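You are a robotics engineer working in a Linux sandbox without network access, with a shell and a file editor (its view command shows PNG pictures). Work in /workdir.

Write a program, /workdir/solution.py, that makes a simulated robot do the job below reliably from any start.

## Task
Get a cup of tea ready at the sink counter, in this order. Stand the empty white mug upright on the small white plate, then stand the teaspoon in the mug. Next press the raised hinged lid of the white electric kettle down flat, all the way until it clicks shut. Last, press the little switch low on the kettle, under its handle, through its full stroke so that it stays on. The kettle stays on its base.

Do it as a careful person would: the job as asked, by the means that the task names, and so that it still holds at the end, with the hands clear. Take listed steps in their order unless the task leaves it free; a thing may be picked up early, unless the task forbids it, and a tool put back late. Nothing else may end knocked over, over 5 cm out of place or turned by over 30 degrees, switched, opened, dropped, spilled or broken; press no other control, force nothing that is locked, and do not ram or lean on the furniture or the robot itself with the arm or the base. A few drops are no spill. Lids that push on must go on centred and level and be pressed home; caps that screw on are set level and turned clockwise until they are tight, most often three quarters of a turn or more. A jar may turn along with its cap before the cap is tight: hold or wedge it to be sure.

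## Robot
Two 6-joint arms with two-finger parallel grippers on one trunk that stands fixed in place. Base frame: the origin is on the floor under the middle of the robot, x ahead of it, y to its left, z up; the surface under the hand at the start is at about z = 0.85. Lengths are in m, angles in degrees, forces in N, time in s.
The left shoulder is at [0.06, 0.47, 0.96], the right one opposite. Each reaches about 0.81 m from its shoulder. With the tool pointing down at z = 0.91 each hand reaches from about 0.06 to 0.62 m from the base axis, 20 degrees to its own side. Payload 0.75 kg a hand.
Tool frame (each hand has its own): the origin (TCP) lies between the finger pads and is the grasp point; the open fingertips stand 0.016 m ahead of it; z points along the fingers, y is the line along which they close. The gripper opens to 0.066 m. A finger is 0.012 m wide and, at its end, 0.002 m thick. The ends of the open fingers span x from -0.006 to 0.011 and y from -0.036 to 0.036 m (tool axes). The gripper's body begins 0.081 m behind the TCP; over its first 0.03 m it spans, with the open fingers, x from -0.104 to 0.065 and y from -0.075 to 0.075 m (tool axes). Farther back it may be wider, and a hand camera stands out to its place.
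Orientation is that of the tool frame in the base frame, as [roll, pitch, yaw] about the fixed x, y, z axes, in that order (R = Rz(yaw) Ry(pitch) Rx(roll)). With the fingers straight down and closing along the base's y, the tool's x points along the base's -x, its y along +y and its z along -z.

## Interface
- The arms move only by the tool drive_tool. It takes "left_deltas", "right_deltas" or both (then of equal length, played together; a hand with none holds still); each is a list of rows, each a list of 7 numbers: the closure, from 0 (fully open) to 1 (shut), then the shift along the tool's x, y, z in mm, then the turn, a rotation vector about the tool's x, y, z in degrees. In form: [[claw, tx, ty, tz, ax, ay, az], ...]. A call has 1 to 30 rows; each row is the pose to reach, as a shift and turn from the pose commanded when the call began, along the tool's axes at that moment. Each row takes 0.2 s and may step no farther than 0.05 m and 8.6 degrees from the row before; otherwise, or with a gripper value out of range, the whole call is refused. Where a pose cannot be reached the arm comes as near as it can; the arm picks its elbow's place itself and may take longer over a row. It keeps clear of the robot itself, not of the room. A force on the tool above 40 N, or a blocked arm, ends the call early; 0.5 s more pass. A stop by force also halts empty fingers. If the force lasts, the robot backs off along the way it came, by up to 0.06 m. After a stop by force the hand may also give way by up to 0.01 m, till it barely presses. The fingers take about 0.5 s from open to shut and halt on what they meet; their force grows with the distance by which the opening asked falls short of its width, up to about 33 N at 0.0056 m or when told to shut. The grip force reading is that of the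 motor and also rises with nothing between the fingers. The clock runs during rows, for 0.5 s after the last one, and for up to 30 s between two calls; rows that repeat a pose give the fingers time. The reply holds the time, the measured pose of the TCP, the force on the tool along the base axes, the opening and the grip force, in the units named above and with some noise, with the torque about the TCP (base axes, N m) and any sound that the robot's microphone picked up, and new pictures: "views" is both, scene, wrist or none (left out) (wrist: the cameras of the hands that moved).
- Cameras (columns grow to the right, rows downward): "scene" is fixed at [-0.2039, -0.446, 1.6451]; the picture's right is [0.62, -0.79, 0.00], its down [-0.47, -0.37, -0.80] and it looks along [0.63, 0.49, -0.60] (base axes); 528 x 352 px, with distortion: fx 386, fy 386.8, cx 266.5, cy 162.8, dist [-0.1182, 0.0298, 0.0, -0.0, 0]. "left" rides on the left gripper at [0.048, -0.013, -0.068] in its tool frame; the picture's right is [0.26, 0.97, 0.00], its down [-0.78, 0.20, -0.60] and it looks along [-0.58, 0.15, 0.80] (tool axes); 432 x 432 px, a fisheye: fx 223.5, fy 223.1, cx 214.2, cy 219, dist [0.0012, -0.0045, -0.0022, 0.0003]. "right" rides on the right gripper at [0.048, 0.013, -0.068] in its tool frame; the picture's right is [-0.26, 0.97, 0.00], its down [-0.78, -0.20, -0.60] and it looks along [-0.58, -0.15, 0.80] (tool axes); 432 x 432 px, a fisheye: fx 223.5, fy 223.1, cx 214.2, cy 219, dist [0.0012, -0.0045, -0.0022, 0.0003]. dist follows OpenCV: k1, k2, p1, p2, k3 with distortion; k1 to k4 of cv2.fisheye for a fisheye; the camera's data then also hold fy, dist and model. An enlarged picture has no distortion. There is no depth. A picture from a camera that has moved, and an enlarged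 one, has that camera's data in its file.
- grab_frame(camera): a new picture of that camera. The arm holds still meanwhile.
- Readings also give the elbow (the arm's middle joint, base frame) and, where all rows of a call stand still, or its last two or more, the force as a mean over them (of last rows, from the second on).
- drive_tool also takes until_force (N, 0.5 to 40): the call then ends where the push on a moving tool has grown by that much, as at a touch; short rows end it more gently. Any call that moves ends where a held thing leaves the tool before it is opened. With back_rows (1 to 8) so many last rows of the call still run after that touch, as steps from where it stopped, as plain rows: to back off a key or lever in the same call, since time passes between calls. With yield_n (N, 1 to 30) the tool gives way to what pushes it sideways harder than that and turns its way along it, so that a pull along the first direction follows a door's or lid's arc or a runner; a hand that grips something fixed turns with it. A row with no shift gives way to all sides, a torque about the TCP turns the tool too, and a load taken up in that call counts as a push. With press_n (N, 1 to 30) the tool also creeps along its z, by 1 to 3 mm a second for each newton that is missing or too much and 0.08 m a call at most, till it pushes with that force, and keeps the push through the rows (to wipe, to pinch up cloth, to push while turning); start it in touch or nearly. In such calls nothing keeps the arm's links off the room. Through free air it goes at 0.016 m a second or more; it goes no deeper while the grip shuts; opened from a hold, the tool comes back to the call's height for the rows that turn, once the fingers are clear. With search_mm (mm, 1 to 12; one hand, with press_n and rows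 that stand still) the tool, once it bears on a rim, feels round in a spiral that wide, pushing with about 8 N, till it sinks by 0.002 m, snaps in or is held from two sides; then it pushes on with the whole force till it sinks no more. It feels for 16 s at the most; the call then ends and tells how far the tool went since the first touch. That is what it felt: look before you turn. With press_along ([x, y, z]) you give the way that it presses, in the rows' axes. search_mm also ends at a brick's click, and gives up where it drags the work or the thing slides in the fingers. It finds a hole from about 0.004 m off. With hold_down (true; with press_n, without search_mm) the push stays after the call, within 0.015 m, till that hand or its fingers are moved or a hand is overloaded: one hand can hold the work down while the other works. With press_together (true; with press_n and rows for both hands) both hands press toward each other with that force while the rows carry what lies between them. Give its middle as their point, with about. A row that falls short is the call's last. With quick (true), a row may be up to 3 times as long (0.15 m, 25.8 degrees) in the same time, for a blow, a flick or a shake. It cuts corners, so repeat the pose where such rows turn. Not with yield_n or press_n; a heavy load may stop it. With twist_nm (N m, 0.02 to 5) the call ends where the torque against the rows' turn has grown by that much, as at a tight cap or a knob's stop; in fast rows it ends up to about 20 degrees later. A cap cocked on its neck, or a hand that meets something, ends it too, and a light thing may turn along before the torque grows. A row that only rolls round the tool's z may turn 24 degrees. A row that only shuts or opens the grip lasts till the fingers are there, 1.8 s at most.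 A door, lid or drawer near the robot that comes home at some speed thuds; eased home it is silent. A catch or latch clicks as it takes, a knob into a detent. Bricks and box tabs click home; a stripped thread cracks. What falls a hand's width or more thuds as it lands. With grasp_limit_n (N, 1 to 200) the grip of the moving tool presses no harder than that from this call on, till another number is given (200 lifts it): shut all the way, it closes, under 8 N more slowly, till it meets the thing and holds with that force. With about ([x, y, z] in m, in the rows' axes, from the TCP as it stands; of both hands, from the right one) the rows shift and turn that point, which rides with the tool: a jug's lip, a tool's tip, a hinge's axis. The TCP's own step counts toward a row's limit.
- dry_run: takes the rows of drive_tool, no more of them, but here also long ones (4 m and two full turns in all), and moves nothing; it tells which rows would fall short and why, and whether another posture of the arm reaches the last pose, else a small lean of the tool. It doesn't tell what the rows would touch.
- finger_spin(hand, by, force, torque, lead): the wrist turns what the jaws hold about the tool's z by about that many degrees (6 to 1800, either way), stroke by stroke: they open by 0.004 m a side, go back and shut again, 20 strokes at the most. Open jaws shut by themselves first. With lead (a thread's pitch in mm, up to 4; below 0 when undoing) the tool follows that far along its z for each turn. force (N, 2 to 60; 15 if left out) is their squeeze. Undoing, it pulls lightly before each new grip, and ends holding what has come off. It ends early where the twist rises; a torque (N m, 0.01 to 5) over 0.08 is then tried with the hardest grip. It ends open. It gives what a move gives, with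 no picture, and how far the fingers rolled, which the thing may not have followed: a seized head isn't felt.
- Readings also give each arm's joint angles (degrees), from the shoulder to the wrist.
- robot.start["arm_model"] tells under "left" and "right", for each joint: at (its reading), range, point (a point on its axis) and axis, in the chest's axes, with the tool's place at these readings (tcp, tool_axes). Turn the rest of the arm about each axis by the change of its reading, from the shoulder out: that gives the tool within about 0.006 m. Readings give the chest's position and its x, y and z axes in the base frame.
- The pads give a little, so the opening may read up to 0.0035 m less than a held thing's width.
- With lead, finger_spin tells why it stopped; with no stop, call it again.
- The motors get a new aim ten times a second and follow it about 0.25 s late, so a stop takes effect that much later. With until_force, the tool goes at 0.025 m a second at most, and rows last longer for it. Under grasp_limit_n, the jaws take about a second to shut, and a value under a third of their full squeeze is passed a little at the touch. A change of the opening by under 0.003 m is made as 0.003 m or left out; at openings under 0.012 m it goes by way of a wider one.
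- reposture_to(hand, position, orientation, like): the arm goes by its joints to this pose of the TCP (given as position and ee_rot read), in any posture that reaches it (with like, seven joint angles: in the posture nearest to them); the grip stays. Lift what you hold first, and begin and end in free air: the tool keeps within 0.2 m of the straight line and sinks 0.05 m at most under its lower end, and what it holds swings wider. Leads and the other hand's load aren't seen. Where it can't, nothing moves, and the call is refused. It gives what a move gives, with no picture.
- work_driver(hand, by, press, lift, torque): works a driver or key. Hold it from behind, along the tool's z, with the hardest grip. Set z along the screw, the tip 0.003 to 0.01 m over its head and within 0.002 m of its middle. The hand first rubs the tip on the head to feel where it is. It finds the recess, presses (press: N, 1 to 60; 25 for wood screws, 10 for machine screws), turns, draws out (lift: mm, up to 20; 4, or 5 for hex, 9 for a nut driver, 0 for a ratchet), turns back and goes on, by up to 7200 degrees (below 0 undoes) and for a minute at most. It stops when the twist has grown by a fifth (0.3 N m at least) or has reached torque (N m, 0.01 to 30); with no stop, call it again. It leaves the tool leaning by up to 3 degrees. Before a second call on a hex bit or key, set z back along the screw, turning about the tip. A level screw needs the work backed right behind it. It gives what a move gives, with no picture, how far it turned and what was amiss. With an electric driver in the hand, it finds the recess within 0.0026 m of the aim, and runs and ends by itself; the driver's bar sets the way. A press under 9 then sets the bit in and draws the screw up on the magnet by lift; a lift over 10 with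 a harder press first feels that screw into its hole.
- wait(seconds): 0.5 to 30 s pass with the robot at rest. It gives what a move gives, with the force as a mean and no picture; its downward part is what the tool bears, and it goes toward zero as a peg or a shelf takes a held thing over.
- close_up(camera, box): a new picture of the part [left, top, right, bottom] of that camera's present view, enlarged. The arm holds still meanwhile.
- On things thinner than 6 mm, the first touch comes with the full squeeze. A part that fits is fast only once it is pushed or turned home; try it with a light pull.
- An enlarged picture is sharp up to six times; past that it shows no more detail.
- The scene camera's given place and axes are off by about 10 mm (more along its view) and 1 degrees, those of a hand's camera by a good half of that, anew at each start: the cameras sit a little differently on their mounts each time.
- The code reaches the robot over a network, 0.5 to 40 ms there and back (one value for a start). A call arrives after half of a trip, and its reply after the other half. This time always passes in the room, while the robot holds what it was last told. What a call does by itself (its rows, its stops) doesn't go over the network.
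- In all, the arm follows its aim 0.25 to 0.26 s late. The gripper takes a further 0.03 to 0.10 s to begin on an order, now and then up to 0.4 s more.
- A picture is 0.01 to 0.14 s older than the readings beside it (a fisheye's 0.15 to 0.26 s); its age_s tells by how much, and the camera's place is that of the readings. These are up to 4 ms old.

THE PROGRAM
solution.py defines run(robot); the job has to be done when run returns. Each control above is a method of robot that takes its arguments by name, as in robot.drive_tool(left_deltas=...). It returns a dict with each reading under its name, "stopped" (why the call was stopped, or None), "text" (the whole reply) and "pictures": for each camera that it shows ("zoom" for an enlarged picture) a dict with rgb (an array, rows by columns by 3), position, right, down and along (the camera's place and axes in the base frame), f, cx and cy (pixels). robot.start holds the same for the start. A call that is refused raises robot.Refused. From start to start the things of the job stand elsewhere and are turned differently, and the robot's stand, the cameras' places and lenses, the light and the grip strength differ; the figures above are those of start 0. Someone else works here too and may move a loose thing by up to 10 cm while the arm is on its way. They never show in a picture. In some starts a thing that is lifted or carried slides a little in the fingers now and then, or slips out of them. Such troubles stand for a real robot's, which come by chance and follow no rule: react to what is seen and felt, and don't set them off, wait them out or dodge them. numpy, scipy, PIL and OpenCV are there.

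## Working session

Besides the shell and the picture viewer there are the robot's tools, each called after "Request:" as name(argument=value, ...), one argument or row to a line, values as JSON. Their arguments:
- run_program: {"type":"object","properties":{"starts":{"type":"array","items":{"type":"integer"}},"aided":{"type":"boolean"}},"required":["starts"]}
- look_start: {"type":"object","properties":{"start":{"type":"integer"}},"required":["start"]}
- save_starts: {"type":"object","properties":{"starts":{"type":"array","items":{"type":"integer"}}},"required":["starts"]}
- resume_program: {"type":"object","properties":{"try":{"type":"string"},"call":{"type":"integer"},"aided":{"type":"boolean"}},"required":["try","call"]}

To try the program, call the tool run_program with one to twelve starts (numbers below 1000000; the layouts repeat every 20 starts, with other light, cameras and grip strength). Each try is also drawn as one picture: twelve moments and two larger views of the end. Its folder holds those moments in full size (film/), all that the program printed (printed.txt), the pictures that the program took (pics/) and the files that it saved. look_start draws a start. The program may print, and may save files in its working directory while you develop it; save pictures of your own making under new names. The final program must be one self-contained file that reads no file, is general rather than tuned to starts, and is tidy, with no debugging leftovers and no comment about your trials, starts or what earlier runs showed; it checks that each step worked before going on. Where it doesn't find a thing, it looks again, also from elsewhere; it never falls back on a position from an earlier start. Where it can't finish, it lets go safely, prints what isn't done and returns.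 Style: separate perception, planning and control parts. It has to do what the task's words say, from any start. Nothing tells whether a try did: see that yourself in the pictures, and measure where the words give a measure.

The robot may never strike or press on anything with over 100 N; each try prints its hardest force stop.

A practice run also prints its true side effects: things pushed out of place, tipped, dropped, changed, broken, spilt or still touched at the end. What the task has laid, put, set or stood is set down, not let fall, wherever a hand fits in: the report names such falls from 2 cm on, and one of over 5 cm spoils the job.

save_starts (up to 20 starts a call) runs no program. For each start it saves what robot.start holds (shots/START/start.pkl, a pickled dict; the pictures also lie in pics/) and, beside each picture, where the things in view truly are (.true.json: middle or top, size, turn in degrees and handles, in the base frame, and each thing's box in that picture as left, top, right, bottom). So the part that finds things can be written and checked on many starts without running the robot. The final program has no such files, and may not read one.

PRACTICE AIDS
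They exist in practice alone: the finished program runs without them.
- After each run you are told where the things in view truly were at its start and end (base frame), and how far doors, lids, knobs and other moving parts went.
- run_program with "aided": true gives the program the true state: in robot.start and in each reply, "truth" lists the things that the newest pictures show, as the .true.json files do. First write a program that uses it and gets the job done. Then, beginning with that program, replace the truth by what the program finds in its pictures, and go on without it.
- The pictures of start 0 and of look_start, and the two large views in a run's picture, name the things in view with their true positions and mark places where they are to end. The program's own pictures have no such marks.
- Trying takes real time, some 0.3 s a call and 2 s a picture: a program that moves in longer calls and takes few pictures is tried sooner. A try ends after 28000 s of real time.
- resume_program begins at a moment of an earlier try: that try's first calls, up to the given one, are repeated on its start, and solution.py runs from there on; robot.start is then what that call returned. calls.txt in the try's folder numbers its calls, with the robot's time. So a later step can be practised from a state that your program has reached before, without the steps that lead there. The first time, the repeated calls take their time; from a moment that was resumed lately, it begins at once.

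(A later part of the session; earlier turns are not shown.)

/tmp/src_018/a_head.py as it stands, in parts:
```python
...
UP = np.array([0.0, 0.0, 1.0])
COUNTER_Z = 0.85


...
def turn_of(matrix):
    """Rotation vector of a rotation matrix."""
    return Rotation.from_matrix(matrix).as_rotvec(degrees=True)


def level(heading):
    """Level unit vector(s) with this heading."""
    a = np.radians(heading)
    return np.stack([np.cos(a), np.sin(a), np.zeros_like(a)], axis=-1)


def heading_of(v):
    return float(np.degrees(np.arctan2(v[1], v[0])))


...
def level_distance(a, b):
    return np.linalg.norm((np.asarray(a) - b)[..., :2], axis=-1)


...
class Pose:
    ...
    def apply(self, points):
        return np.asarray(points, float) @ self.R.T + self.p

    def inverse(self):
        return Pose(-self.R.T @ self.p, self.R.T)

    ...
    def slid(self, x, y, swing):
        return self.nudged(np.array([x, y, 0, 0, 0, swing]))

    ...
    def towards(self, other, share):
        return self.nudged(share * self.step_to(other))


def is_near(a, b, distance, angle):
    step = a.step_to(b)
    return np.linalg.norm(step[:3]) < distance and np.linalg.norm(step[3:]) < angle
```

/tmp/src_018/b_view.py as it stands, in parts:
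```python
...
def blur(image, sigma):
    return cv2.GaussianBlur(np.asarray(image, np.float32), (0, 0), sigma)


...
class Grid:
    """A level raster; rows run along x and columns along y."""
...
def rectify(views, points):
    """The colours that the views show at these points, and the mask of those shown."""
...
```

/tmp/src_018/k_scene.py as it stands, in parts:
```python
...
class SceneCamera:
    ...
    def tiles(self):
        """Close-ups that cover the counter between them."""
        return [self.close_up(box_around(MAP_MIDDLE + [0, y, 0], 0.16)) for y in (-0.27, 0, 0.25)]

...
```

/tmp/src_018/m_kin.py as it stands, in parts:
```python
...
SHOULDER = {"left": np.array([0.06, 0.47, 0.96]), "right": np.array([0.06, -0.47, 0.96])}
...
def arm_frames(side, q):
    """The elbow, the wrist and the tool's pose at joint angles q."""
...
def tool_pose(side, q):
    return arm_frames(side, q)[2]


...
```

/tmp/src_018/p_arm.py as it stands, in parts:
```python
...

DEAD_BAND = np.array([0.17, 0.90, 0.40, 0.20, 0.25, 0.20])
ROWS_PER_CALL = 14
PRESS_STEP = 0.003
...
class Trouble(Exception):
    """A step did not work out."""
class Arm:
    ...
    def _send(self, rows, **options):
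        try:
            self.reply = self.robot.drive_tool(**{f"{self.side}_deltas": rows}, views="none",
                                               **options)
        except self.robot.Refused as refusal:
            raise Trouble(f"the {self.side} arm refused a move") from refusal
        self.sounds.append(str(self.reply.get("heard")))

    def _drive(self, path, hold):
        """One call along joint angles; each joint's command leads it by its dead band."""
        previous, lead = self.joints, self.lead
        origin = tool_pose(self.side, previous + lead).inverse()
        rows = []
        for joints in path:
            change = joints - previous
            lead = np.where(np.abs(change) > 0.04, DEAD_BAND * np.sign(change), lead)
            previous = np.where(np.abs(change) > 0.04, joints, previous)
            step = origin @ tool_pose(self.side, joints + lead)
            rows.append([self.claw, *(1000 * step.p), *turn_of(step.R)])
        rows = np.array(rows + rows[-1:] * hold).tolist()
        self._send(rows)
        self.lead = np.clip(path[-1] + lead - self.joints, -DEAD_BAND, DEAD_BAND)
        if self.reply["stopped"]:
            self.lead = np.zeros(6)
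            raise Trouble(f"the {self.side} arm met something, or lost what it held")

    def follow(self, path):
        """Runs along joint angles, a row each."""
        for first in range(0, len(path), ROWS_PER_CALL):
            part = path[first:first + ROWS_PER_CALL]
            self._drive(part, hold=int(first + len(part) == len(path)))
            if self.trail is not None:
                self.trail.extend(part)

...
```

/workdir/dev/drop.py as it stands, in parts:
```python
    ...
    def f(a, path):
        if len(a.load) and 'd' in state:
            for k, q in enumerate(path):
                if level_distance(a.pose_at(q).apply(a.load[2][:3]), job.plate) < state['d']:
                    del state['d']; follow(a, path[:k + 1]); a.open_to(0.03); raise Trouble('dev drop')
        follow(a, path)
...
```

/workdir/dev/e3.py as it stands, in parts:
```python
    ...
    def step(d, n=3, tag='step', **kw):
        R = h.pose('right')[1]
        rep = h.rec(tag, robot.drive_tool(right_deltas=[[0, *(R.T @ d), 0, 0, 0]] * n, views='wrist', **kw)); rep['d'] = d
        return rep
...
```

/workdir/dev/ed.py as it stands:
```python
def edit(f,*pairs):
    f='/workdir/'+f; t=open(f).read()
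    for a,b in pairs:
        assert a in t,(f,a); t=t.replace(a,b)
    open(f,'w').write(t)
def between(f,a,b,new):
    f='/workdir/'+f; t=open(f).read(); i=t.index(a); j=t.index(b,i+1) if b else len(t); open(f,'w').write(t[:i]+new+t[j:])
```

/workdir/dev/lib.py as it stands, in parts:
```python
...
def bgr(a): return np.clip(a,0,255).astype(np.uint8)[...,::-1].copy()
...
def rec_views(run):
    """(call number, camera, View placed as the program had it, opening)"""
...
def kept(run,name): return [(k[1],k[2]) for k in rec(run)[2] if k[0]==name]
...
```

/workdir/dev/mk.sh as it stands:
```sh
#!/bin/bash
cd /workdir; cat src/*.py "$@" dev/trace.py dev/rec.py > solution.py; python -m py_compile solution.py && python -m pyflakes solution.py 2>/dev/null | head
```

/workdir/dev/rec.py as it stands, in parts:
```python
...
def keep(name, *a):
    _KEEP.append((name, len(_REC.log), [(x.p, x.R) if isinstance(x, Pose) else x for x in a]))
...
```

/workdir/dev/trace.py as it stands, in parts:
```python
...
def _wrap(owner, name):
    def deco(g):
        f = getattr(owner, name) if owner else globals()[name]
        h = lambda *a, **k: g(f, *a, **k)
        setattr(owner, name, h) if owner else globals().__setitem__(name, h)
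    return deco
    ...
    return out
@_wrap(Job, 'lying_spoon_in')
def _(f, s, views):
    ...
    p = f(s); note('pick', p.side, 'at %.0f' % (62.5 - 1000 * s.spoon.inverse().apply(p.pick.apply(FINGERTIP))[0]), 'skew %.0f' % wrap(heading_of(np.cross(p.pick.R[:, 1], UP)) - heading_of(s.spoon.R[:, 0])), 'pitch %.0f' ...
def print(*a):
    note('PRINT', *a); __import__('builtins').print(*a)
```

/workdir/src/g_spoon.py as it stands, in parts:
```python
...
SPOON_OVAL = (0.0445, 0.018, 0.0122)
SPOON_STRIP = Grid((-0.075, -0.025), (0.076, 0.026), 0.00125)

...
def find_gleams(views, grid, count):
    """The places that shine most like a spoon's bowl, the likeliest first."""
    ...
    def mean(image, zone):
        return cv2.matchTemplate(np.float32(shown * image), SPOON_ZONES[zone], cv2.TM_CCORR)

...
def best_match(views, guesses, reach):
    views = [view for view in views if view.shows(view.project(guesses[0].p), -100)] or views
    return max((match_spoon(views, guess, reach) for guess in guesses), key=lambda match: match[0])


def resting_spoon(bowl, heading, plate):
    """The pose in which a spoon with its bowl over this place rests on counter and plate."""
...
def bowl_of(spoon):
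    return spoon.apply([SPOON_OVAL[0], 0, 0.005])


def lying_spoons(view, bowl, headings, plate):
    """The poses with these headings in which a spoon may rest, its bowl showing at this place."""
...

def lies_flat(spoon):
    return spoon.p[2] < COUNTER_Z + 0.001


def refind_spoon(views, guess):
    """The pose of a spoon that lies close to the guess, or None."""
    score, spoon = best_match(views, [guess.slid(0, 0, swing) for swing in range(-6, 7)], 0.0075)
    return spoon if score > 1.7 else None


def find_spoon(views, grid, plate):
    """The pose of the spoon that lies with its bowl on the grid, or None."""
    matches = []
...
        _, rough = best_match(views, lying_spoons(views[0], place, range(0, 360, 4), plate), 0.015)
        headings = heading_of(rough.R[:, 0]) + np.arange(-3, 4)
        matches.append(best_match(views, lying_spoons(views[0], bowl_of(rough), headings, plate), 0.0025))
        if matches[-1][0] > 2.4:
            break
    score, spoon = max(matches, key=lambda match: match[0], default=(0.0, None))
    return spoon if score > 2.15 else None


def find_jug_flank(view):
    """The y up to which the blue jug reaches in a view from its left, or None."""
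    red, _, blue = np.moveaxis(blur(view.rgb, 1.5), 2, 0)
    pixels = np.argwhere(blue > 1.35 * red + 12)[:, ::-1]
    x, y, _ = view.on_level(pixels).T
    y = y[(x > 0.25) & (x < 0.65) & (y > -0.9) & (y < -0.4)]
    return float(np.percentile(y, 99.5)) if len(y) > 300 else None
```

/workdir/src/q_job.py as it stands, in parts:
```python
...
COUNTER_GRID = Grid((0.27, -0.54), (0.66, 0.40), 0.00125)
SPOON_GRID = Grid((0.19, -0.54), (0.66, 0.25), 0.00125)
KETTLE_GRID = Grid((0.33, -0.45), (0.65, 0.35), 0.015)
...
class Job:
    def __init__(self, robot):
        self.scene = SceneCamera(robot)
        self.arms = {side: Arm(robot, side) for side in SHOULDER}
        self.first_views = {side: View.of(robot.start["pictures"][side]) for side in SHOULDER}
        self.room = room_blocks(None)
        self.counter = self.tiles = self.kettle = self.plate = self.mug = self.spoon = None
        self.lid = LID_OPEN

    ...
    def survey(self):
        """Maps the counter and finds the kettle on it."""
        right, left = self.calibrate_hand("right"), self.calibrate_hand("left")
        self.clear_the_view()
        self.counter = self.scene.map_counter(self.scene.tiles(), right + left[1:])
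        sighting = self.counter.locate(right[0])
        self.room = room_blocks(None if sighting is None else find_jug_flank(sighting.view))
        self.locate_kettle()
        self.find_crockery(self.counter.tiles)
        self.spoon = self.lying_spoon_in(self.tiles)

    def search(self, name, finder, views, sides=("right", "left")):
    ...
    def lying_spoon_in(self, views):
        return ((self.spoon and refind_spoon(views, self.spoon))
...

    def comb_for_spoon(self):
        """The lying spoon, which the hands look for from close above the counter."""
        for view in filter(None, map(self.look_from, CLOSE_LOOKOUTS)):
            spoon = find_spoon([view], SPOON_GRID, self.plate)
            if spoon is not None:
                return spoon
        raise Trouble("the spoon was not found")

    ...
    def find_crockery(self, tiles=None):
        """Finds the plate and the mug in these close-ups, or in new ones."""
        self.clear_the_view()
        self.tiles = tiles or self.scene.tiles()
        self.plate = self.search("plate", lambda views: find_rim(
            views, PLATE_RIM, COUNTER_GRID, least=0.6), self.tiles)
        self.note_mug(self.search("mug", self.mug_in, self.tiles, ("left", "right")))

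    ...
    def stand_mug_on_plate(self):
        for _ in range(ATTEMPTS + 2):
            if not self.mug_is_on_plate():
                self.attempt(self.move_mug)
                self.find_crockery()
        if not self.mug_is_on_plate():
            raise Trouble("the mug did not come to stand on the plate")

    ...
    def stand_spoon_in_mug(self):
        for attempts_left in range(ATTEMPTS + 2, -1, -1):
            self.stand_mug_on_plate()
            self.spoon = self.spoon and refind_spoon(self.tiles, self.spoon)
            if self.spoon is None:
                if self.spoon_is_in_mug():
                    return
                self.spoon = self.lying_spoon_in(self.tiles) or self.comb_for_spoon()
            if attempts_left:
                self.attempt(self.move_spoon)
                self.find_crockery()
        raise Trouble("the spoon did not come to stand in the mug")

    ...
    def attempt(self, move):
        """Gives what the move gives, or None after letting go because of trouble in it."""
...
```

```bash
cd /workdir && cat > /tmp/e.py <<'EOF'
exec(open('/workdir/dev/ed.py').read())
edit('src/p_arm.py',
("DEAD_BAND = np.array([0.17, 0.90, 0.40, 0.20, 0.25, 0.20])\n","""DEAD_BAND = np.array([0.17, 0.22, 0.45, 0.20, 0.25, 0.20])
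DEAD_BAND_PER_REACH = np.array([0.0, 2.1, 0.0, 0.0, 0.0, 0.0])
SAG_PER_REACH = np.array([0.0, 4.1, 0.0, 0.0, 0.0, 0.0])
"""))
between('src/p_arm.py','    def _drive','    def follow','''    def _command(self, joints, lead):
        """The command that brings the joints to these angles in spite of the arm's weight
        and of friction; lead is from -1 to 1, by the way in which each joint is driven."""
        reach = level_distance(arm_frames(self.side, joints)[1], SHOULDER[self.side])
        return joints - SAG_PER_REACH * reach + lead * (DEAD_BAND + DEAD_BAND_PER_REACH * reach)

    def _drive(self, path, hold):
        """One call along joint angles."""
        previous, lead = self.joints, self.lead
        poses = [tool_pose(self.side, self._command(previous, lead))]
        for joints in path:
            moves = np.abs(joints - previous) > 0.04
            lead = np.where(moves, np.sign(joints - previous), lead)
            previous = np.where(moves, joints, previous)
            pose = tool_pose(self.side, self._command(joints, lead))
            if not is_near(poses[-1], pose, 0.045, 8.0):
                poses.append(poses[-1].towards(pose, 0.5))
            poses.append(pose)
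        steps = [poses[0].inverse() @ pose for pose in poses[1:] + poses[-1:] * hold]
        self._send([np.r_[self.claw, 1000 * step.p, turn_of(step.R)].tolist() for step in steps])
        if self.reply["stopped"]:
            self.lead = np.zeros(6)
            raise Trouble(f"the {self.side} arm met something, or lost what it held")
        free, driven = self._command(self.joints, 0.0), self._command(self.joints, 1.0)
        self.lead = np.clip((self._command(path[-1], lead) - free) / (driven - free), -1, 1)

''')
edit('dev/trace.py',("def print(*a):","""@_wrap(Arm, '_drive')
def _(f, a, path, hold):
    q0 = a.joints; f(a, path, hold)
    if hold: keep('drive', a.side, q0, np.array(path[-1]), a.joints, len(path))
def print(*a):"""))
EOF
python /tmp/e.py; python - <<'EOF'
exec(open('/workdir/dev/lib.py').read())
ims=[]
for run,c0,c1 in (('022_start916',142,184),('022_start902',306,349),('022_start7',186,238)):
    vs={i:v for i,c,v,o in rec_views(run)}; row=[]
    for k in (2,1):
        a,b=(blur(np.log(vs[c-k].rgb+15),1.0) for c in (c0,c1)); d=b-a; print(run,np.median(d,axis=(0,1)),np.percentile(np.linalg.norm(d-np.median(d,axis=(0,1)),axis=-1),[50,90,99]))
        row.append(cv2.resize(bgr(np.abs(d-np.median(d,axis=(0,1)))*700),(528,352)))
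    ims.append(np.hstack(row))
cv2.imwrite('/workdir/view/a.png',np.vstack(ims))
EOF
```

```text
022_start916 [0.    0.001 0.001] [0.021 0.058 0.373]
022_start916 [-0. -0. -0.] [0.019 0.065 0.603]
022_start902 [-0.001 -0.001 -0.001] [0.008 0.035 0.816]
022_start902 [0.005 0.005 0.005] [0.006 0.022 0.189]
022_start7 [-0. -0. -0.] [0.022 0.063 0.326]
022_start7 [0.004 0.004 0.004] [0.02  0.065 0.597]
```

View /workdir/view/a.png

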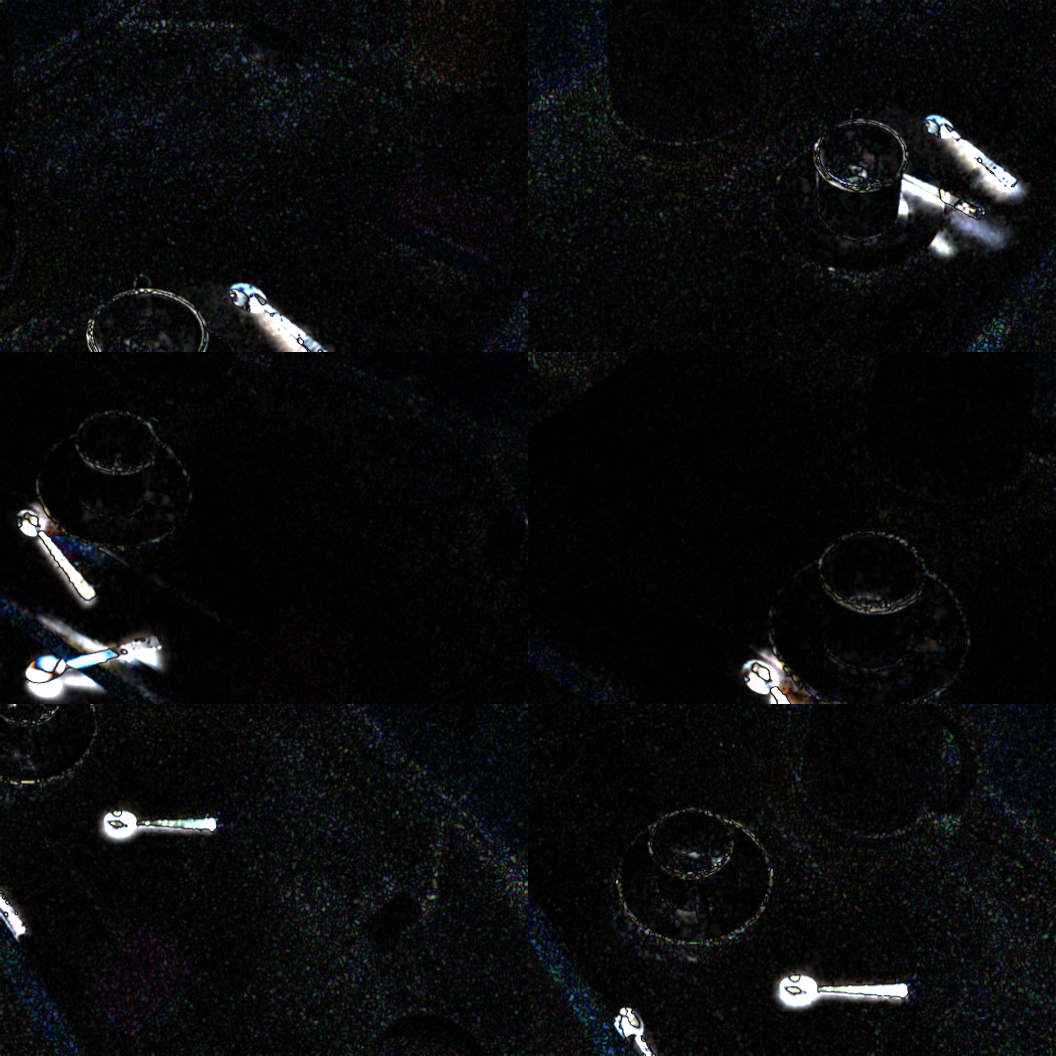

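```bash
cd /workdir && cat > /tmp/e.py <<'EOF'
exec(open('/workdir/dev/ed.py').read())
between('src/g_spoon.py','def lies_flat','def find_jug_flank','''def lies_flat(spoon):
    """Whether the spoon lies clear of the plate and of the counter's front edge."""
    return spoon.p[2] < COUNTER_Z + 0.001 and spoon.apply(SPOON_SPINE)[:, 0].min() > COUNTER_FRONT


def refind_spoon(views, guess):
    """The pose of a spoon that lies close to the guess, or None."""
    score, spoon = best_match(views, [guess.slid(0, 0, swing) for swing in range(-6, 7)], 0.0075)
    return spoon if score > 1.7 else None


def lies_on_change(spoon, before, after):
    """Whether the fixed camera's earlier and later views differ where this spoon would lie."""
    (old, shown), (new, _) = (rectify(views, spoon.apply(SPOON_SPINE)) for views in (before, after))
    return (shown & (np.linalg.norm(np.log((new + 15) / (old + 15)), axis=1) > 0.3)).mean() > 0.25


def find_spoon(views, grid, plate, is_likely):
    """The pose of the spoon that lies with its bowl on the grid, or None.

    A weaker match will do in a pose that is_likely."""
    matches = []
    for place in find_gleams(views, grid, 14):
        _, rough = best_match(views, lying_spoons(views[0], place, range(0, 360, 4), plate), 0.015)
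        guesses = lying_spoons(views[0], bowl_of(rough),
                               heading_of(rough.R[:, 0]) + np.arange(-3, 4), plate)
        score, spoon = best_match(views, guesses, 0.0025)
        matches.append((score + 0.4 * is_likely(spoon), spoon))
        if score > 2.4:
            break
    score, spoon = max(matches, key=lambda match: match[0], default=(0.0, None))
    return spoon if score > 2.15 else None


''')
edit('src/g_spoon.py',("SPOON_STRIP = ","SPOON_SPINE = np.linspace([-0.06, 0.0, 0.003], [0.06, 0.0, 0.005], 40)\nSPOON_STRIP = "))
edit('src/a_head.py',("COUNTER_Z = 0.85\n","COUNTER_Z, COUNTER_FRONT = 0.85, 0.22\n"))
edit('src/q_job.py',
("Grid((0.19, -0.54), (0.66, 0.25), 0.00125)","Grid((0.13, -0.54), (0.66, 0.25), 0.00125)"),
('''        self.counter = self.tiles = self.kettle = self.plate = self.mug = self.spoon = None
''','''        self.counter = self.kettle = self.plate = self.mug = self.spoon = None
        self.tiles = self.earlier_tiles = None
'''),
('''        return ((self.spoon and refind_spoon(views, self.spoon))
                or find_spoon(views, SPOON_GRID, self.plate))
''','''        return (self.spoon and refind_spoon(views, self.spoon)) or self.any_spoon_in(views)

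    def any_spoon_in(self, views):
        return find_spoon(views, SPOON_GRID, self.plate,
                          lambda spoon: lies_on_change(spoon, self.earlier_tiles, self.tiles))
'''),
("spoon = find_spoon([view], SPOON_GRID, self.plate)","spoon = self.any_spoon_in([view])"),
("self.lying_spoon_in(self.tiles) or self.comb_for_spoon()","self.any_spoon_in(self.tiles) or self.comb_for_spoon()"),
("self.spoon = self.lying_spoon_in(self.tiles)\n","self.spoon = self.any_spoon_in(self.tiles)\n"),
('''        self.tiles = tiles or self.scene.tiles()
''','''        self.earlier_tiles, self.tiles = tiles or self.tiles, tiles or self.scene.tiles()
'''))
edit('dev/trace.py',("@_wrap(Job, 'lying_spoon_in')","@_wrap(Job, 'any_spoon_in')"))
EOF
python /tmp/e.py; python dev/lint.py; cat > dev/t76.py <<'EOF'
exec(open('/workdir/dev/lib.py').read())
for run,c0,c1 in (('022_start916',142,184),('022_start902',306,349),('022_start7',186,238))[int(sys.argv[1])::2]:
    R=rec_views(run); vs={i:v for i,c,v,o in R}; A,B=([vs[c-k] for k in(2,1,0)] for c in(c0,c1)); pl=np.array(kept(run,'tiles')[-1][1][0])
    t=[x for c,x in kept(run,'truth') if c==c1 and x[0]=='teaspoon'][0][1]; P=resting_spoon(np.array(t['centre'])+0.0445*level(t['yaw']),t['yaw'],pl)
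    for name,V in [('tiles',B)]+[(i,[v]) for i,c,v,o in R if i>c1][:4]:
        out=[]
        for k,place in enumerate(find_gleams(V,SPOON_GRID,24)):
            if k>=14 and level_distance(place,bowl_of(P))>.025: continue
            _,rough=best_match(V,lying_spoons(V[0],place,range(0,360,4),pl),0.015)
            s,Q=best_match(V,lying_spoons(V[0],bowl_of(rough),heading_of(rough.R[:,0])+np.arange(-3,4),pl),0.0025); ch=lies_on_change(Q,A,B)
            out.append((round(s+.4*ch,2),k,'T' if is_near(Q,P,.02,20) else (1000*Q.p[:2]).round().astype(int).tolist(),'c'*int(ch)))
        print(run[9:],name,*['%.2f r%d %s%s;'%o for o in sorted(out,key=lambda o:-o[0])[:4]],flush=True)
EOF
(OMP_NUM_THREADS=1 python dev/t76.py 0 & OMP_NUM_THREADS=1 python dev/t76.py 1; wait) | sort -s -k1,1
```

```text
unused []
undefined []
long [508, 536, 868, 1120, 1180, 1251, 1753, 1876] 2334 lines
7 tiles 1.89 r2 [444, -439]; 1.87 r1 [639, -155]; 1.85 r0 [639, -156]; 1.80 r3 [443, -433];
7 247 1.61 r1 [525, -428]; 1.61 r2 [302, -262]; 1.59 r6 [514, -428]; 1.50 r13 [514, -338];
7 251 1.50 r1 [366, -474]; 1.47 r6 [293, -431]; 1.31 r7 [347, -462]; 1.31 r9 [196, -297];
7 255 2.38 r2 Tc; 1.77 r5 [295, -142]; 1.73 r0 [214, -183]c; 1.73 r4 [295, -144];
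7 260 2.43 r2 Tc; 1.65 r7 [304, -144]; 1.57 r1 [227, -180]; 1.42 r0 [236, -273];
902 tiles 2.20 r0 Tc; 1.79 r2 Tc; 1.78 r3 [640, -268]; 1.76 r12 [450, 198];
902 358 2.48 r2 Tc; 1.98 r8 [188, -273]c; 1.95 r4 [213, -356]c; 1.83 r0 [294, -339];
902 363 2.52 r0 Tc; 1.90 r4 [297, -336]; 1.86 r3 [186, -285]c; 1.70 r2 [196, -255]c;
902 368 1.68 r6 [297, -66]; 1.32 r0 [115, -225]; 1.27 r2 [353, -237]; 1.22 r7 [211, -98];
902 374 2.09 r2 [167, -285]; 1.57 r1 [628, -196]; 1.55 r0 [629, -197]; 1.53 r3 [553, -66];
916 tiles 2.00 r2 [621, -419]; 1.95 r10 [282, -89]c; 1.85 r8 [300, -233]; 1.83 r7 [446, -445];
916 190 1.47 r2 [566, -362]; 1.46 r1 [568, -400]; 1.46 r4 [569, -363]; 1.45 r3 [305, -259];
916 194 1.94 r4 [266, -87]c; 1.73 r1 Tc; 1.56 r2 [333, -140]; 1.50 r5 [295, -426];
916 198 2.47 r1 Tc; 1.64 r2 [299, -147]; 1.50 r3 [303, -85]c; 1.28 r0 [397, 5];
916 203 1.67 r3 [374, -37]; 1.54 r1 [416, -106]; 1.47 r9 [363, -119]; 1.38 r4 [437, -124];
```

```bash
cd /workdir && cat > /tmp/e.py <<'EOF'
exec(open('/workdir/dev/ed.py').read())
edit('src/q_job.py',
('''        self.earlier_tiles, self.tiles = tiles or self.tiles, tiles or self.scene.tiles()
''','''        self.tiles = tiles or self.scene.tiles()
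'''),
('''        self.find_crockery(self.counter.tiles)
''','''        self.find_crockery(self.counter.tiles)
        self.earlier_tiles = self.tiles
'''),
('''                self.attempt(self.move_mug)
                self.find_crockery()
''','''                self.attempt(self.move_mug)
                self.find_crockery()
                self.earlier_tiles = self.tiles
'''),
('''    def any_spoon_in(self, views):
''','''    def any_spoon_in(self, views):
        """The lying spoon, likelier where the counter has changed since the mug was set down."""
'''))
EOF
python /tmp/e.py; bash dev/mk.sh /tmp/drop_spoon.py
```

```text
(no output)
```

Request:
run_program(
  starts=[916,902,7],
  aided=true,
)

```text
start 916: the program ran to its end; ended at 4308 s after 1408 calls; force stops 0; side effects: teaspoon is still touched; picture: runs/023_start916/film.png
truly, at the start (base frame, m): white mug middle [0.42, 0.252, 0.889], turned -23.0 degrees; small enamel plate middle [0.357, -0.027, 0.859], turned -116.0 degrees; teaspoon middle [0.411, -0.251, 0.853], turned 12.0 degrees; kettle lid middle [0.593, -0.075, 1.119], turned to 82.0 degrees (shut 0.0, open 82.0); water jug middle [0.416, -0.55, 0.925], turned 0.0 degrees; coffee bean jar lid middle [0.26, -0.71, 0.964], turned -90.0 degrees; sponge middle [0.281, -0.329, 0.87]; sink tap middle [0.603, 0.51, 1.053], turned to 0.0 degrees (shut 0.0, open 120.0); immersion heater middle [0.448, -0.43, 0.867], turned 180.0 degrees; coffee bean jar middle [0.26, -0.71, 0.909], turned -90.0 degrees; sink blind winder middle [0.652, -0.376, 1.344], turned to 0.0 degrees (shut 0.0, open 1440.0); immersion heater plug middle [0.688, -0.5, 1.0], turned -90.0 degrees; ground coffee jar lid middle [0.25, -0.82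, 0.934], turned -90.0 degrees; immersion heater switch middle [0.67, -0.61, 0.993], turned to -0.0 degrees (shut 0.0, open 55.0); kettle base plug middle [0.688, -0.31, 1.0], turned -90.0 degrees; ground coffee jar middle [0.25, -0.82, 0.894], turned -90.0 degrees
truly, at the end (base frame, m): white mug middle [0.366, -0.03, 0.894], turned -47.0 degrees; small enamel plate middle [0.354, -0.026, 0.859], turned -118.0 degrees; teaspoon middle [0.162, 0.006, 0.836], turned 78.0 degrees; grounds mug top [0.353, -0.016, 0.861], turned -47.0 degrees; kettle lid middle [0.593, -0.075, 1.119], turned to 82.0 degrees (shut 0.0, open 82.0); water jug middle [0.416, -0.55, 0.925], turned 0.0 degrees; coffee bean jar lid middle [0.26, -0.71, 0.964], turned -90.0 degrees; sink tap middle [0.603, 0.51, 1.053], turned to 0.0 degrees (shut 0.0, open 120.0); sponge middle [0.281, -0.329, 0.87]; immersion heater middle [0.448, -0.43, 0.867], turned 180.0 degrees; coffee bean jar middle [0.26, -0.71, 0.909], turned -90.0 degrees; sink blind winder middle [0.652, -0.376, 1.344], turned to 0.0 degrees (shut 0.0, open 1440.0); immersion heater plug middle [0.688, -0.5, 1.0], turned -90.0 degrees; ground coffee jar lid middle [0.25, -0.82, 0.934], turned -90.0 degrees; immersion heater switch middle [0.67, -0.61, 0.993], turned to -0.0 degrees (shut 0.0, open 55.0); kettle base plug middle [0.688, -0.31, 1.0], turned -90.0 degrees
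truly, parts that move: kettle lid turns from 0 (shut) to 82 (open) degrees: 82 at the start, 82 to 82 on the way, 82 at the end; sink tap turns from 0 (shut) to 120 (open) degrees: 0 at the start, 0 to 0 on the way, 0 at the end; sink blind winder turns from 0 (shut) to 1440 (open) degrees: 0 at the start, 0 to 0 on the way, 0 at the end; immersion heater switch turns from 0 (shut) to 55 (open) degrees: -0 at the start, -0 to -0 on the way, -0 at the end; kettle switch turns from 0 (shut) to 14 (open) degrees: 0 at the start, 0 to 0 on the way, 0 at the end; front right burner knob turns from 0 (shut) to 160 (open) degrees: 0 at the start, 0 to 0 on the way, 0 at the end; moka lid turns from 0 (shut) to 100 (open) degrees: -0 at the start, -0 to -0 on the way, -0 at the end; back right burner knob turns from 0 (shut) to 160 (open) degrees: 0 at the start, 0 to 0 on the way, 0 at the end
Beginning this step again, because dev drop.
Beginning this step again, because dev drop.
Beginning this step again, because the spoon does not stay in its place.
Beginning this step again, because the spoon does not stay in its place.
Beginning this step again, because the spoon does not stay in its place.
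Beginning this step again, because the spoon does not stay in its place.
Beginning this step again, because the spoon does not stay in its place.
Beginning this step again, because the spoon does not stay in its place.
Beginning this step again, because the spoon does not stay in its place.
Beginning this step again, because the spoon is not where it was.
Beginning this step again, because the spoon is not where it was.

start 902: the program ran to its end; ended at 454 s after 244 calls; force stops 0; side effects: none; picture: runs/023_start902/film.png
truly, at the start (base frame, m): white mug middle [0.502, 0.073, 0.889], turned -69.0 degrees; small enamel plate middle [0.355, -0.184, 0.859], turned 158.0 degrees; teaspoon middle [0.499, -0.387, 0.853], turned 96.0 degrees; grounds mug top [0.495, 0.09, 0.856], turned -69.0 degrees; kettle lid middle [0.593, -0.175, 1.119], turned to 82.0 degrees (shut 0.0, open 82.0); kettle switch middle [0.602, -0.227, 0.889], turned to 0.0 degrees (shut 0.0, open 14.0); sponge middle [0.281, -0.429, 0.87]; water jug middle [0.416, -0.65, 0.925], turned 0.0 degrees; sink tap middle [0.603, 0.41, 1.053], turned to 0.0 degrees (shut 0.0, open 120.0); immersion heater middle [0.448, -0.53, 0.867], turned 180.0 degrees; coffee bean jar lid middle [0.26, -0.81, 0.964], turned -90.0 degrees; sink blind winder middle [0.652, -0.476, 1.344], turned to 0.0 degrees (shut 0.0, open 1440.0); kettle base plug middle [0.688, -0.41, 1.0], turned -90.0 degrees; immersion heater plug middle [0.688, -0.6, 1.0], turned -90.0 degrees; coffee bean jar middle [0.26, -0.81, 0.909], turned -90.0 degrees
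truly, at the end (base frame, m): white mug middle [0.361, -0.201, 0.894], turned -84.0 degrees; small enamel plate middle [0.355, -0.184, 0.859], turned 158.0 degrees; teaspoon middle [0.299, -0.161, 0.903], turned 146.0 degrees; grounds mug top [0.359, -0.182, 0.861], turned -84.0 degrees; kettle lid middle [0.593, -0.175, 1.119], turned to 82.0 degrees (shut 0.0, open 82.0); kettle switch middle [0.602, -0.227, 0.889], turned to 0.0 degrees (shut 0.0, open 14.0); sponge middle [0.281, -0.429, 0.87]; sink tap middle [0.603, 0.41, 1.053], turned to 0.0 degrees (shut 0.0, open 120.0); water jug middle [0.416, -0.65, 0.925], turned 0.0 degrees; immersion heater middle [0.448, -0.53, 0.867], turned 180.0 degrees; sink blind winder middle [0.652, -0.476, 1.344], turned to 0.0 degrees (shut 0.0, open 1440.0); coffee bean jar lid middle [0.26, -0.81, 0.964], turned -90.0 degrees; kettle base plug middle [0.688, -0.41, 1.0], turned -90.0 degrees; immersion heater plug middle [0.688, -0.6, 1.0], turned -90.0 degrees; coffee bean jar middle [0.26, -0.81, 0.909], turned -90.0 degrees
truly, parts that move: kettle lid turns from 0 (shut) to 82 (open) degrees: 82 at the start, 82 to 82 on the way, 82 at the end; kettle switch turns from 0 (shut) to 14 (open) degrees: 0 at the start, 0 to 0 on the way, 0 at the end; sink tap turns from 0 (shut) to 120 (open) degrees: 0 at the start, 0 to 0 on the way, 0 at the end; sink blind winder turns from 0 (shut) to 1440 (open) degrees: 0 at the start, 0 to 0 on the way, 0 at the end
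Beginning this step again, because dev drop.
ended: the spoon was not found

start 7: the program ran to its end; ended at 828 s after 471 calls; force stops 0; side effects: none; picture: runs/023_start7/film.png
truly, at the start (base frame, m): white mug middle [0.514, 0.148, 0.889], turned -90.0 degrees; small enamel plate middle [0.352, -0.018, 0.861], turned 117.0 degrees; teaspoon middle [0.466, -0.323, 0.853], turned -122.0 degrees; grounds mug top [0.514, 0.167, 0.856], turned -90.0 degrees; kettle lid middle [0.593, -0.075, 1.119], turned to 82.0 degrees (shut 0.0, open 82.0); kettle switch middle [0.602, -0.127, 0.889], turned to 0.0 degrees (shut 0.0, open 14.0); water jug middle [0.416, -0.55, 0.925], turned 0.0 degrees; coffee bean jar lid middle [0.26, -0.71, 0.964], turned -90.0 degrees; sponge middle [0.281, -0.329, 0.87]; sink tap middle [0.603, 0.51, 1.053], turned to 0.0 degrees (shut 0.0, open 120.0); immersion heater middle [0.448, -0.43, 0.867], turned 180.0 degrees; coffee bean jar middle [0.26, -0.71, 0.909], turned -90.0 degrees; sink blind winder middle [0.652, -0.376, 1.344], turned to 0.0 degrees (shut 0.0, open 1440.0); immersion heater plug middle [0.688, -0.5, 1.0], turned -90.0 degrees; ground coffee jar lid middle [0.25, -0.82, 0.934], turned -90.0 degrees; immersion heater switch middle [0.67, -0.61, 0.993], turned to -0.0 degrees (shut 0.0, open 55.0)
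truly, at the end (base frame, m): white mug middle [0.345, -0.036, 0.896], turned -111.0 degrees; small enamel plate middle [0.352, -0.018, 0.861], turned 117.0 degrees; teaspoon middle [0.357, -0.104, 0.896], turned -87.0 degrees; grounds mug top [0.351, -0.018, 0.863], turned -111.0 degrees; kettle lid middle [0.593, -0.075, 1.119], turned to 82.0 degrees (shut 0.0, open 82.0); kettle switch middle [0.602, -0.127, 0.889], turned to 0.0 degrees (shut 0.0, open 14.0); water jug middle [0.416, -0.55, 0.925], turned 0.0 degrees; sink tap middle [0.603, 0.51, 1.053], turned to 0.0 degrees (shut 0.0, open 120.0); coffee bean jar lid middle [0.26, -0.71, 0.964], turned -90.0 degrees; sponge middle [0.281, -0.329, 0.87]; immersion heater middle [0.448, -0.43, 0.867], turned 180.0 degrees; coffee bean jar middle [0.26, -0.71, 0.909], turned -90.0 degrees; sink blind winder middle [0.652, -0.376, 1.344], turned to 0.0 degrees (shut 0.0, open 1440.0); immersion heater plug middle [0.688, -0.5, 1.0], turned -90.0 degrees; ground coffee jar lid middle [0.25, -0.82, 0.934], turned -90.0 degrees; immersion heater switch middle [0.67, -0.61, 0.993], turned to -0.0 degrees (shut 0.0, open 55.0)
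truly, parts that move: kettle lid turns from 0 (shut) to 82 (open) degrees: 82 at the start, 82 to 82 on the way, 82 at the end; kettle switch turns from 0 (shut) to 14 (open) degrees: 0 at the start, 0 to 0 on the way, 0 at the end; sink tap turns from 0 (shut) to 120 (open) degrees: 0 at the start, 0 to 0 on the way, 0 at the end; sink blind winder turns from 0 (shut) to 1440 (open) degrees: 0 at the start, 0 to 0 on the way, 0 at the end; immersion heater switch turns from 0 (shut) to 55 (open) degrees: -0 at the start, -0 to -0 on the way, -0 at the end; coffee mill crank turns from 0 (shut) to 360 (open) degrees: 0 at the start, 0 to 0 on the way, 0 at the end
Beginning this step again, because the right arm met something, or lost what it held.
Beginning this step again, because the right arm met something, or lost what it held.
Beginning this step again, because the spoon is not where it was.
Beginning this step again, because the spoon is not in the hand.
Beginning this step again, because the spoon is not in the hand.
Beginning this step again, because the spoon is not in the hand.
Beginning this step again, because the spoon is not in the hand.
Beginning this step again, because the spoon is not in the hand.
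Beginning this step again, because the spoon is not in the hand.
Beginning this step again, because the spoon is not in the hand.
Beginning this step again, because the spoon is not in the hand.
```

```bash
cd /workdir && ls runs | tail -15 && wc -l src/*.py && ls dev
```

```text
019_start17
019_start902
019_start916
019_start928
019_start950
020_start0
020_start3
021_start0
021_start906
022_start7
022_start902
022_start916
023_start7
023_start902
023_start916
    99 src/a_head.py
   285 src/b_view.py
   109 src/c_map.py
    96 src/d_fingers.py
   191 src/e_things.py
   140 src/f_kettle.py
   182 src/g_spoon.py
    42 src/k_scene.py
    60 src/m_kin.py
   136 src/n_room.py
   281 src/o_plans.py
   238 src/p_arm.py
   477 src/q_job.py
  2336 total
K.pkl
aid.py
base.py
drop.py
e1.py
e2.py
e3.py
e4.py
e4b.py
ed.py
kettles.pkl
kviews.pkl
lib.py
lint.py
logs.py
mk.sh
mont.py
mounts.pkl
pv.py
rec.py
slips.py
sp
spd.py
spoons.pkl
strips1.pkl
strips2.pkl
t1.py
t10.py
t11.py
t12.py
t13.py
t14.py
t15.py
t16.py
t17.py
t18.py
t19.py
t2.py
t20.py
t21.py
t22.py
t23.py
t24.py
t25.py
t26.py
t27.py
t28.py
t29.py
t3.py
t30.py
t31.py
t32.py
t33.py
t34.py
t35.py
t4.py
t40.py
t41.py
t42.py
t43.py
t44.py
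t45.py
t46.py
t47.py
t48.py
t49.py
t5.py
t50.py
t51.py
t52.py
t53.py
t6.py
t60.py
t61.py
t62.py
t63.py
t64.py
t65.py
t66.py
t67.py
t68.py
t69.py
t7.py
t70.py
t71.py
t72.py
t73.py
t74.py
t75.py
t76.py
t8.py
t9.py
trace.py
```

```bash
cd /workdir && cat src/p_arm.py
```

```text
# ======================================================================================
# Control: one arm
# ======================================================================================

DEAD_BAND = np.array([0.17, 0.22, 0.45, 0.20, 0.25, 0.20])
DEAD_BAND_PER_REACH = np.array([0.0, 2.1, 0.0, 0.0, 0.0, 0.0])
SAG_PER_REACH = np.array([0.0, 4.1, 0.0, 0.0, 0.0, 0.0])
ROWS_PER_CALL = 14
PRESS_STEP = 0.003
PARKING_WAY = np.array([[92.0, -15, 87, 0, 108, 0], [93.0, 29, 60, 0, 82, 0]])


class Trouble(Exception):
    """A step did not work out."""


class Arm:
    """Moves a hand to true poses, allowing for its joints' offsets and friction."""

    def __init__(self, robot, side):
        self.robot, self.side = robot, side
        self.offset = np.zeros(6)
        self.lead = np.zeros(6)
        self.claw = 0.0
        self.sounds, self.trail, self.load = [], None, ()
        self.reply = robot.start
        self.given_mount = self.read_pose.inverse() @ View.of(robot.start["pictures"][side]).pose
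        self.mount = self.given_mount

    @property
    def read_pose(self):
        return Pose(np.array(self.reply[f"{self.side}_position"], float),
                    euler("xyz", self.reply[f"{self.side}_ee_rot"]))

    @property
    def joints(self):
        """The joint angles as read."""
        return joints_for(self.side, self.read_pose)

    @property
    def pose(self):
        return self.pose_at(self.joints)

    @property
    def opening(self):
        return float(self.reply[f"{self.side}_gripper_width"])

    @property
    def is_holding(self):
        return self.trail is not None and self.opening > 0.002

    @property
    def is_home(self):
        return np.abs(self.joints + self.offset - HOME).max() < 8

    @property
    def is_parked(self):
        return self.joints[0] * OUTWARD[self.side] > PARKING_WAY[0, 0] - 20

    def pose_at(self, joints):
        return tool_pose(self.side, joints + self.offset)

    def joints_at(self, pose):
        return wrap(joints_for(self.side, pose) - self.offset)

    def is_truly_at(self, pose):
        self.offset = wrap(joints_for(self.side, pose) - self.joints)

    def _send(self, rows, **options):
        try:
            self.reply = self.robot.drive_tool(**{f"{self.side}_deltas": rows}, views="none",
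                                               **options)
        except self.robot.Refused as refusal:
            raise Trouble(f"the {self.side} arm refused a move") from refusal
        self.sounds.append(str(self.reply.get("heard")))

    def _command(self, joints, lead):
        """The command that brings the joints to these angles in spite of the arm's weight
        and of friction; lead is from -1 to 1, by the way in which each joint is driven."""
        reach = level_distance(arm_frames(self.side, joints)[1], SHOULDER[self.side])
        return joints - SAG_PER_REACH * reach + lead * (DEAD_BAND + DEAD_BAND_PER_REACH * reach)

    def _drive(self, path, hold):
        """One call along joint angles."""
        previous, lead = self.joints, self.lead
        poses = [tool_pose(self.side, self._command(previous, lead))]
        for joints in path:
            moves = np.abs(joints - previous) > 0.04
            lead = np.where(moves, np.sign(joints - previous), lead)
            previous = np.where(moves, joints, previous)
            pose = tool_pose(self.side, self._command(joints, lead))
            if not is_near(poses[-1], pose, 0.045, 8.0):
                poses.append(poses[-1].towards(pose, 0.5))
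            poses.append(pose)
        steps = [poses[0].inverse() @ pose for pose in poses[1:] + poses[-1:] * hold]
        self._send([np.r_[self.claw, 1000 * step.p, turn_of(step.R)].tolist() for step in steps])
        if self.reply["stopped"]:
            self.lead = np.zeros(6)
            raise Trouble(f"the {self.side} arm met something, or lost what it held")
        free, driven = self._command(self.joints, 0.0), self._command(self.joints, 1.0)
        self.lead = np.clip((self._command(path[-1], lead) - free) / (driven - free), -1, 1)

    def follow(self, path):
        """Runs along joint angles, a row each."""
        for first in range(0, len(path), ROWS_PER_CALL):
            part = path[first:first + ROWS_PER_CALL]
            self._drive(part, hold=int(first + len(part) == len(path)))
            if self.trail is not None:
                self.trail.extend(part)

    def swing(self, joints):
        """Moves all joints evenly to these angles."""
        start = self.joints
        poses = [tool_pose(self.side, q) for q in np.linspace(start, joints, 25)]
        steps = np.array([a.step_to(b) for a, b in zip(poses, poses[1:])])
        rows = 24 * max(np.linalg.norm(steps[:, :3], axis=1).max() / 0.028,
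                        np.linalg.norm(steps[:, 3:], axis=1).max() / 5.5,
                        np.abs(joints - start).max() / 24 / 10)
        self.follow(np.linspace(start, joints, int(rows) + 2)[1:])

    def park(self):
        """Swings from home out to the arm's own side."""
        for joints in PARKING_WAY:
            self.swing(np.r_[OUTWARD[self.side] * joints[0], joints[1:]])

    def unpark(self):
        self.swing(np.r_[self.joints[0], PARKING_WAY[0, 1:]])
        self.swing(HOME - self.offset)

    def travel(self, goal, blocks):
        """Swings to true joint angles by a way that keeps clear of the blocks."""
        route = plan_route(self.side, self.joints + self.offset, goal, blocks, self.opening, self.load)
        if route is None:
            raise Trouble(f"the {self.side} arm has no clear way")
        for joints in route:
            self.swing(np.clip(joints - self.offset, JOINT_LOW - 4, JOINT_HIGH + 4))

    def travel_to(self, pose, blocks):
        self.travel(joints_for(self.side, pose), blocks)

    def roll_if_clear(self, roll, blocks):
        """Turns the last joint to this true angle where the hand is, if it has room to."""
        here = self.joints + self.offset
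        route = [here, np.r_[here[:5], roll]]
        if route_clearance(self.side, route, blocks, self.opening, self.load) > 0.015:
            self.swing(route[1] - self.offset)

    def glide(self, poses, stride=0.012):
        """Moves the tool along straight lines through these poses, stride in each row."""
        path = []
        for a, b in zip([self.pose] + poses, poses):
            step = a.step_to(b)
            rows = int(max(np.linalg.norm(step[:3]) / stride, np.linalg.norm(step[3:]) / 4.0)) + 1
            path += [self.joints_at(a.towards(b, k / rows)) for k in range(1, rows + 1)]
        self.follow(path)

    def settle(self, pose, tolerance=0.0015, stride=0.012):
        """Glides to the pose and corrects it until the readings show it reached."""
        for _ in range(6):
            left = self.pose.step_to(pose)
            if np.linalg.norm(left[:3]) < tolerance and np.linalg.norm(left[3:]) < 1.0:
                return
            self.glide([pose], stride)
        if np.linalg.norm(self.pose.p - pose.p) > tolerance + 0.004:
            raise Trouble(f"the {self.side} hand did not get to its place")

    def press_down(self, depth, give, until=lambda: False, step=PRESS_STEP):
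        """Goes straight down in steps, by depth at most, until the arm has given way by give
        or until() holds, then takes the push back. Tells whether one of these ended it."""
        start, behind, ended = self.pose, 0.0, False
        while start.p[2] - self.pose.p[2] < depth and not ended:
            aim = start.shifted((self.pose.p[2] - start.p[2] - step) * UP)
            self.glide([aim])
            short = self.pose.p[2] - aim.p[2]
            behind = behind + short if short > 0.4 * step else max(behind + short, 0) / 2
            ended = until() or behind >= give
        self._send([[self.claw, *(1000 * behind * UP @ self.read_pose.R), 0.0, 0.0, 0.0]])
        return ended

    def heard_click(self):
        return any("click" in sound for sound in self.sounds)

    def hold(self, rows=1):
        self._send([[self.claw] + [0.0] * 6] * rows)

    def open_to(self, opening):
        self.claw = float(np.clip(1 - opening / FULL_OPENING, 0, 1))
        self.trail, self.load = None, ()
        self.hold(4)

    def grasp(self):
        """Shuts the fingers slowly."""
        self.claw = 1.0
        self._send([[1.0] + [0.0] * 6] * 6, grasp_limit_n=100)
        self.trail = [self.joints]

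    def lift_to(self, pose):
        """Lifts what it has grasped; a way back leads to here."""
        self.settle(pose, 0.003, 0.006)
        self.trail = [self.joints]

    def set_down(self):
        """Lowers what it holds until that meets something, and lets go."""
        with suppress(Trouble):
            self.press_down(self.pose.p[2] - COUNTER_Z, 0.002)
        self.open_to(PINCH_OPENING)

    def put_back(self):
        """Takes what it holds back the way it came, as far as it can, and sets it down."""
        way = self.trail[::-1]
        with suppress(Trouble):
            self.swing(way[0])
            self.follow(way)
        self.set_down()

    def back_off(self, distance):
        self.glide([self.pose.shifted(-distance * self.pose.R[:, 2])], 0.008)

    def picture(self):
        """The hand camera's view, placed by the arm's present estimate."""
        self.hold()
        view = View.of(self.robot.grab_frame(camera=self.side)["pictures"][self.side])
        return self.placed(view)

    def placed(self, view):
        return replace(view, pose=self.pose @ self.mount,
                       hidden=finger_mask(view, self.mount, self.opening))

    def sight(self, counter):
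        """Takes a picture, learns from it where the hand truly is, and gives the view."""
        view = self.picture()
        sighting = counter.locate(view)
        if sighting is None:
            return view
        self.is_truly_at(sighting.view.pose @ self.mount.inverse())
        return sighting.view
```

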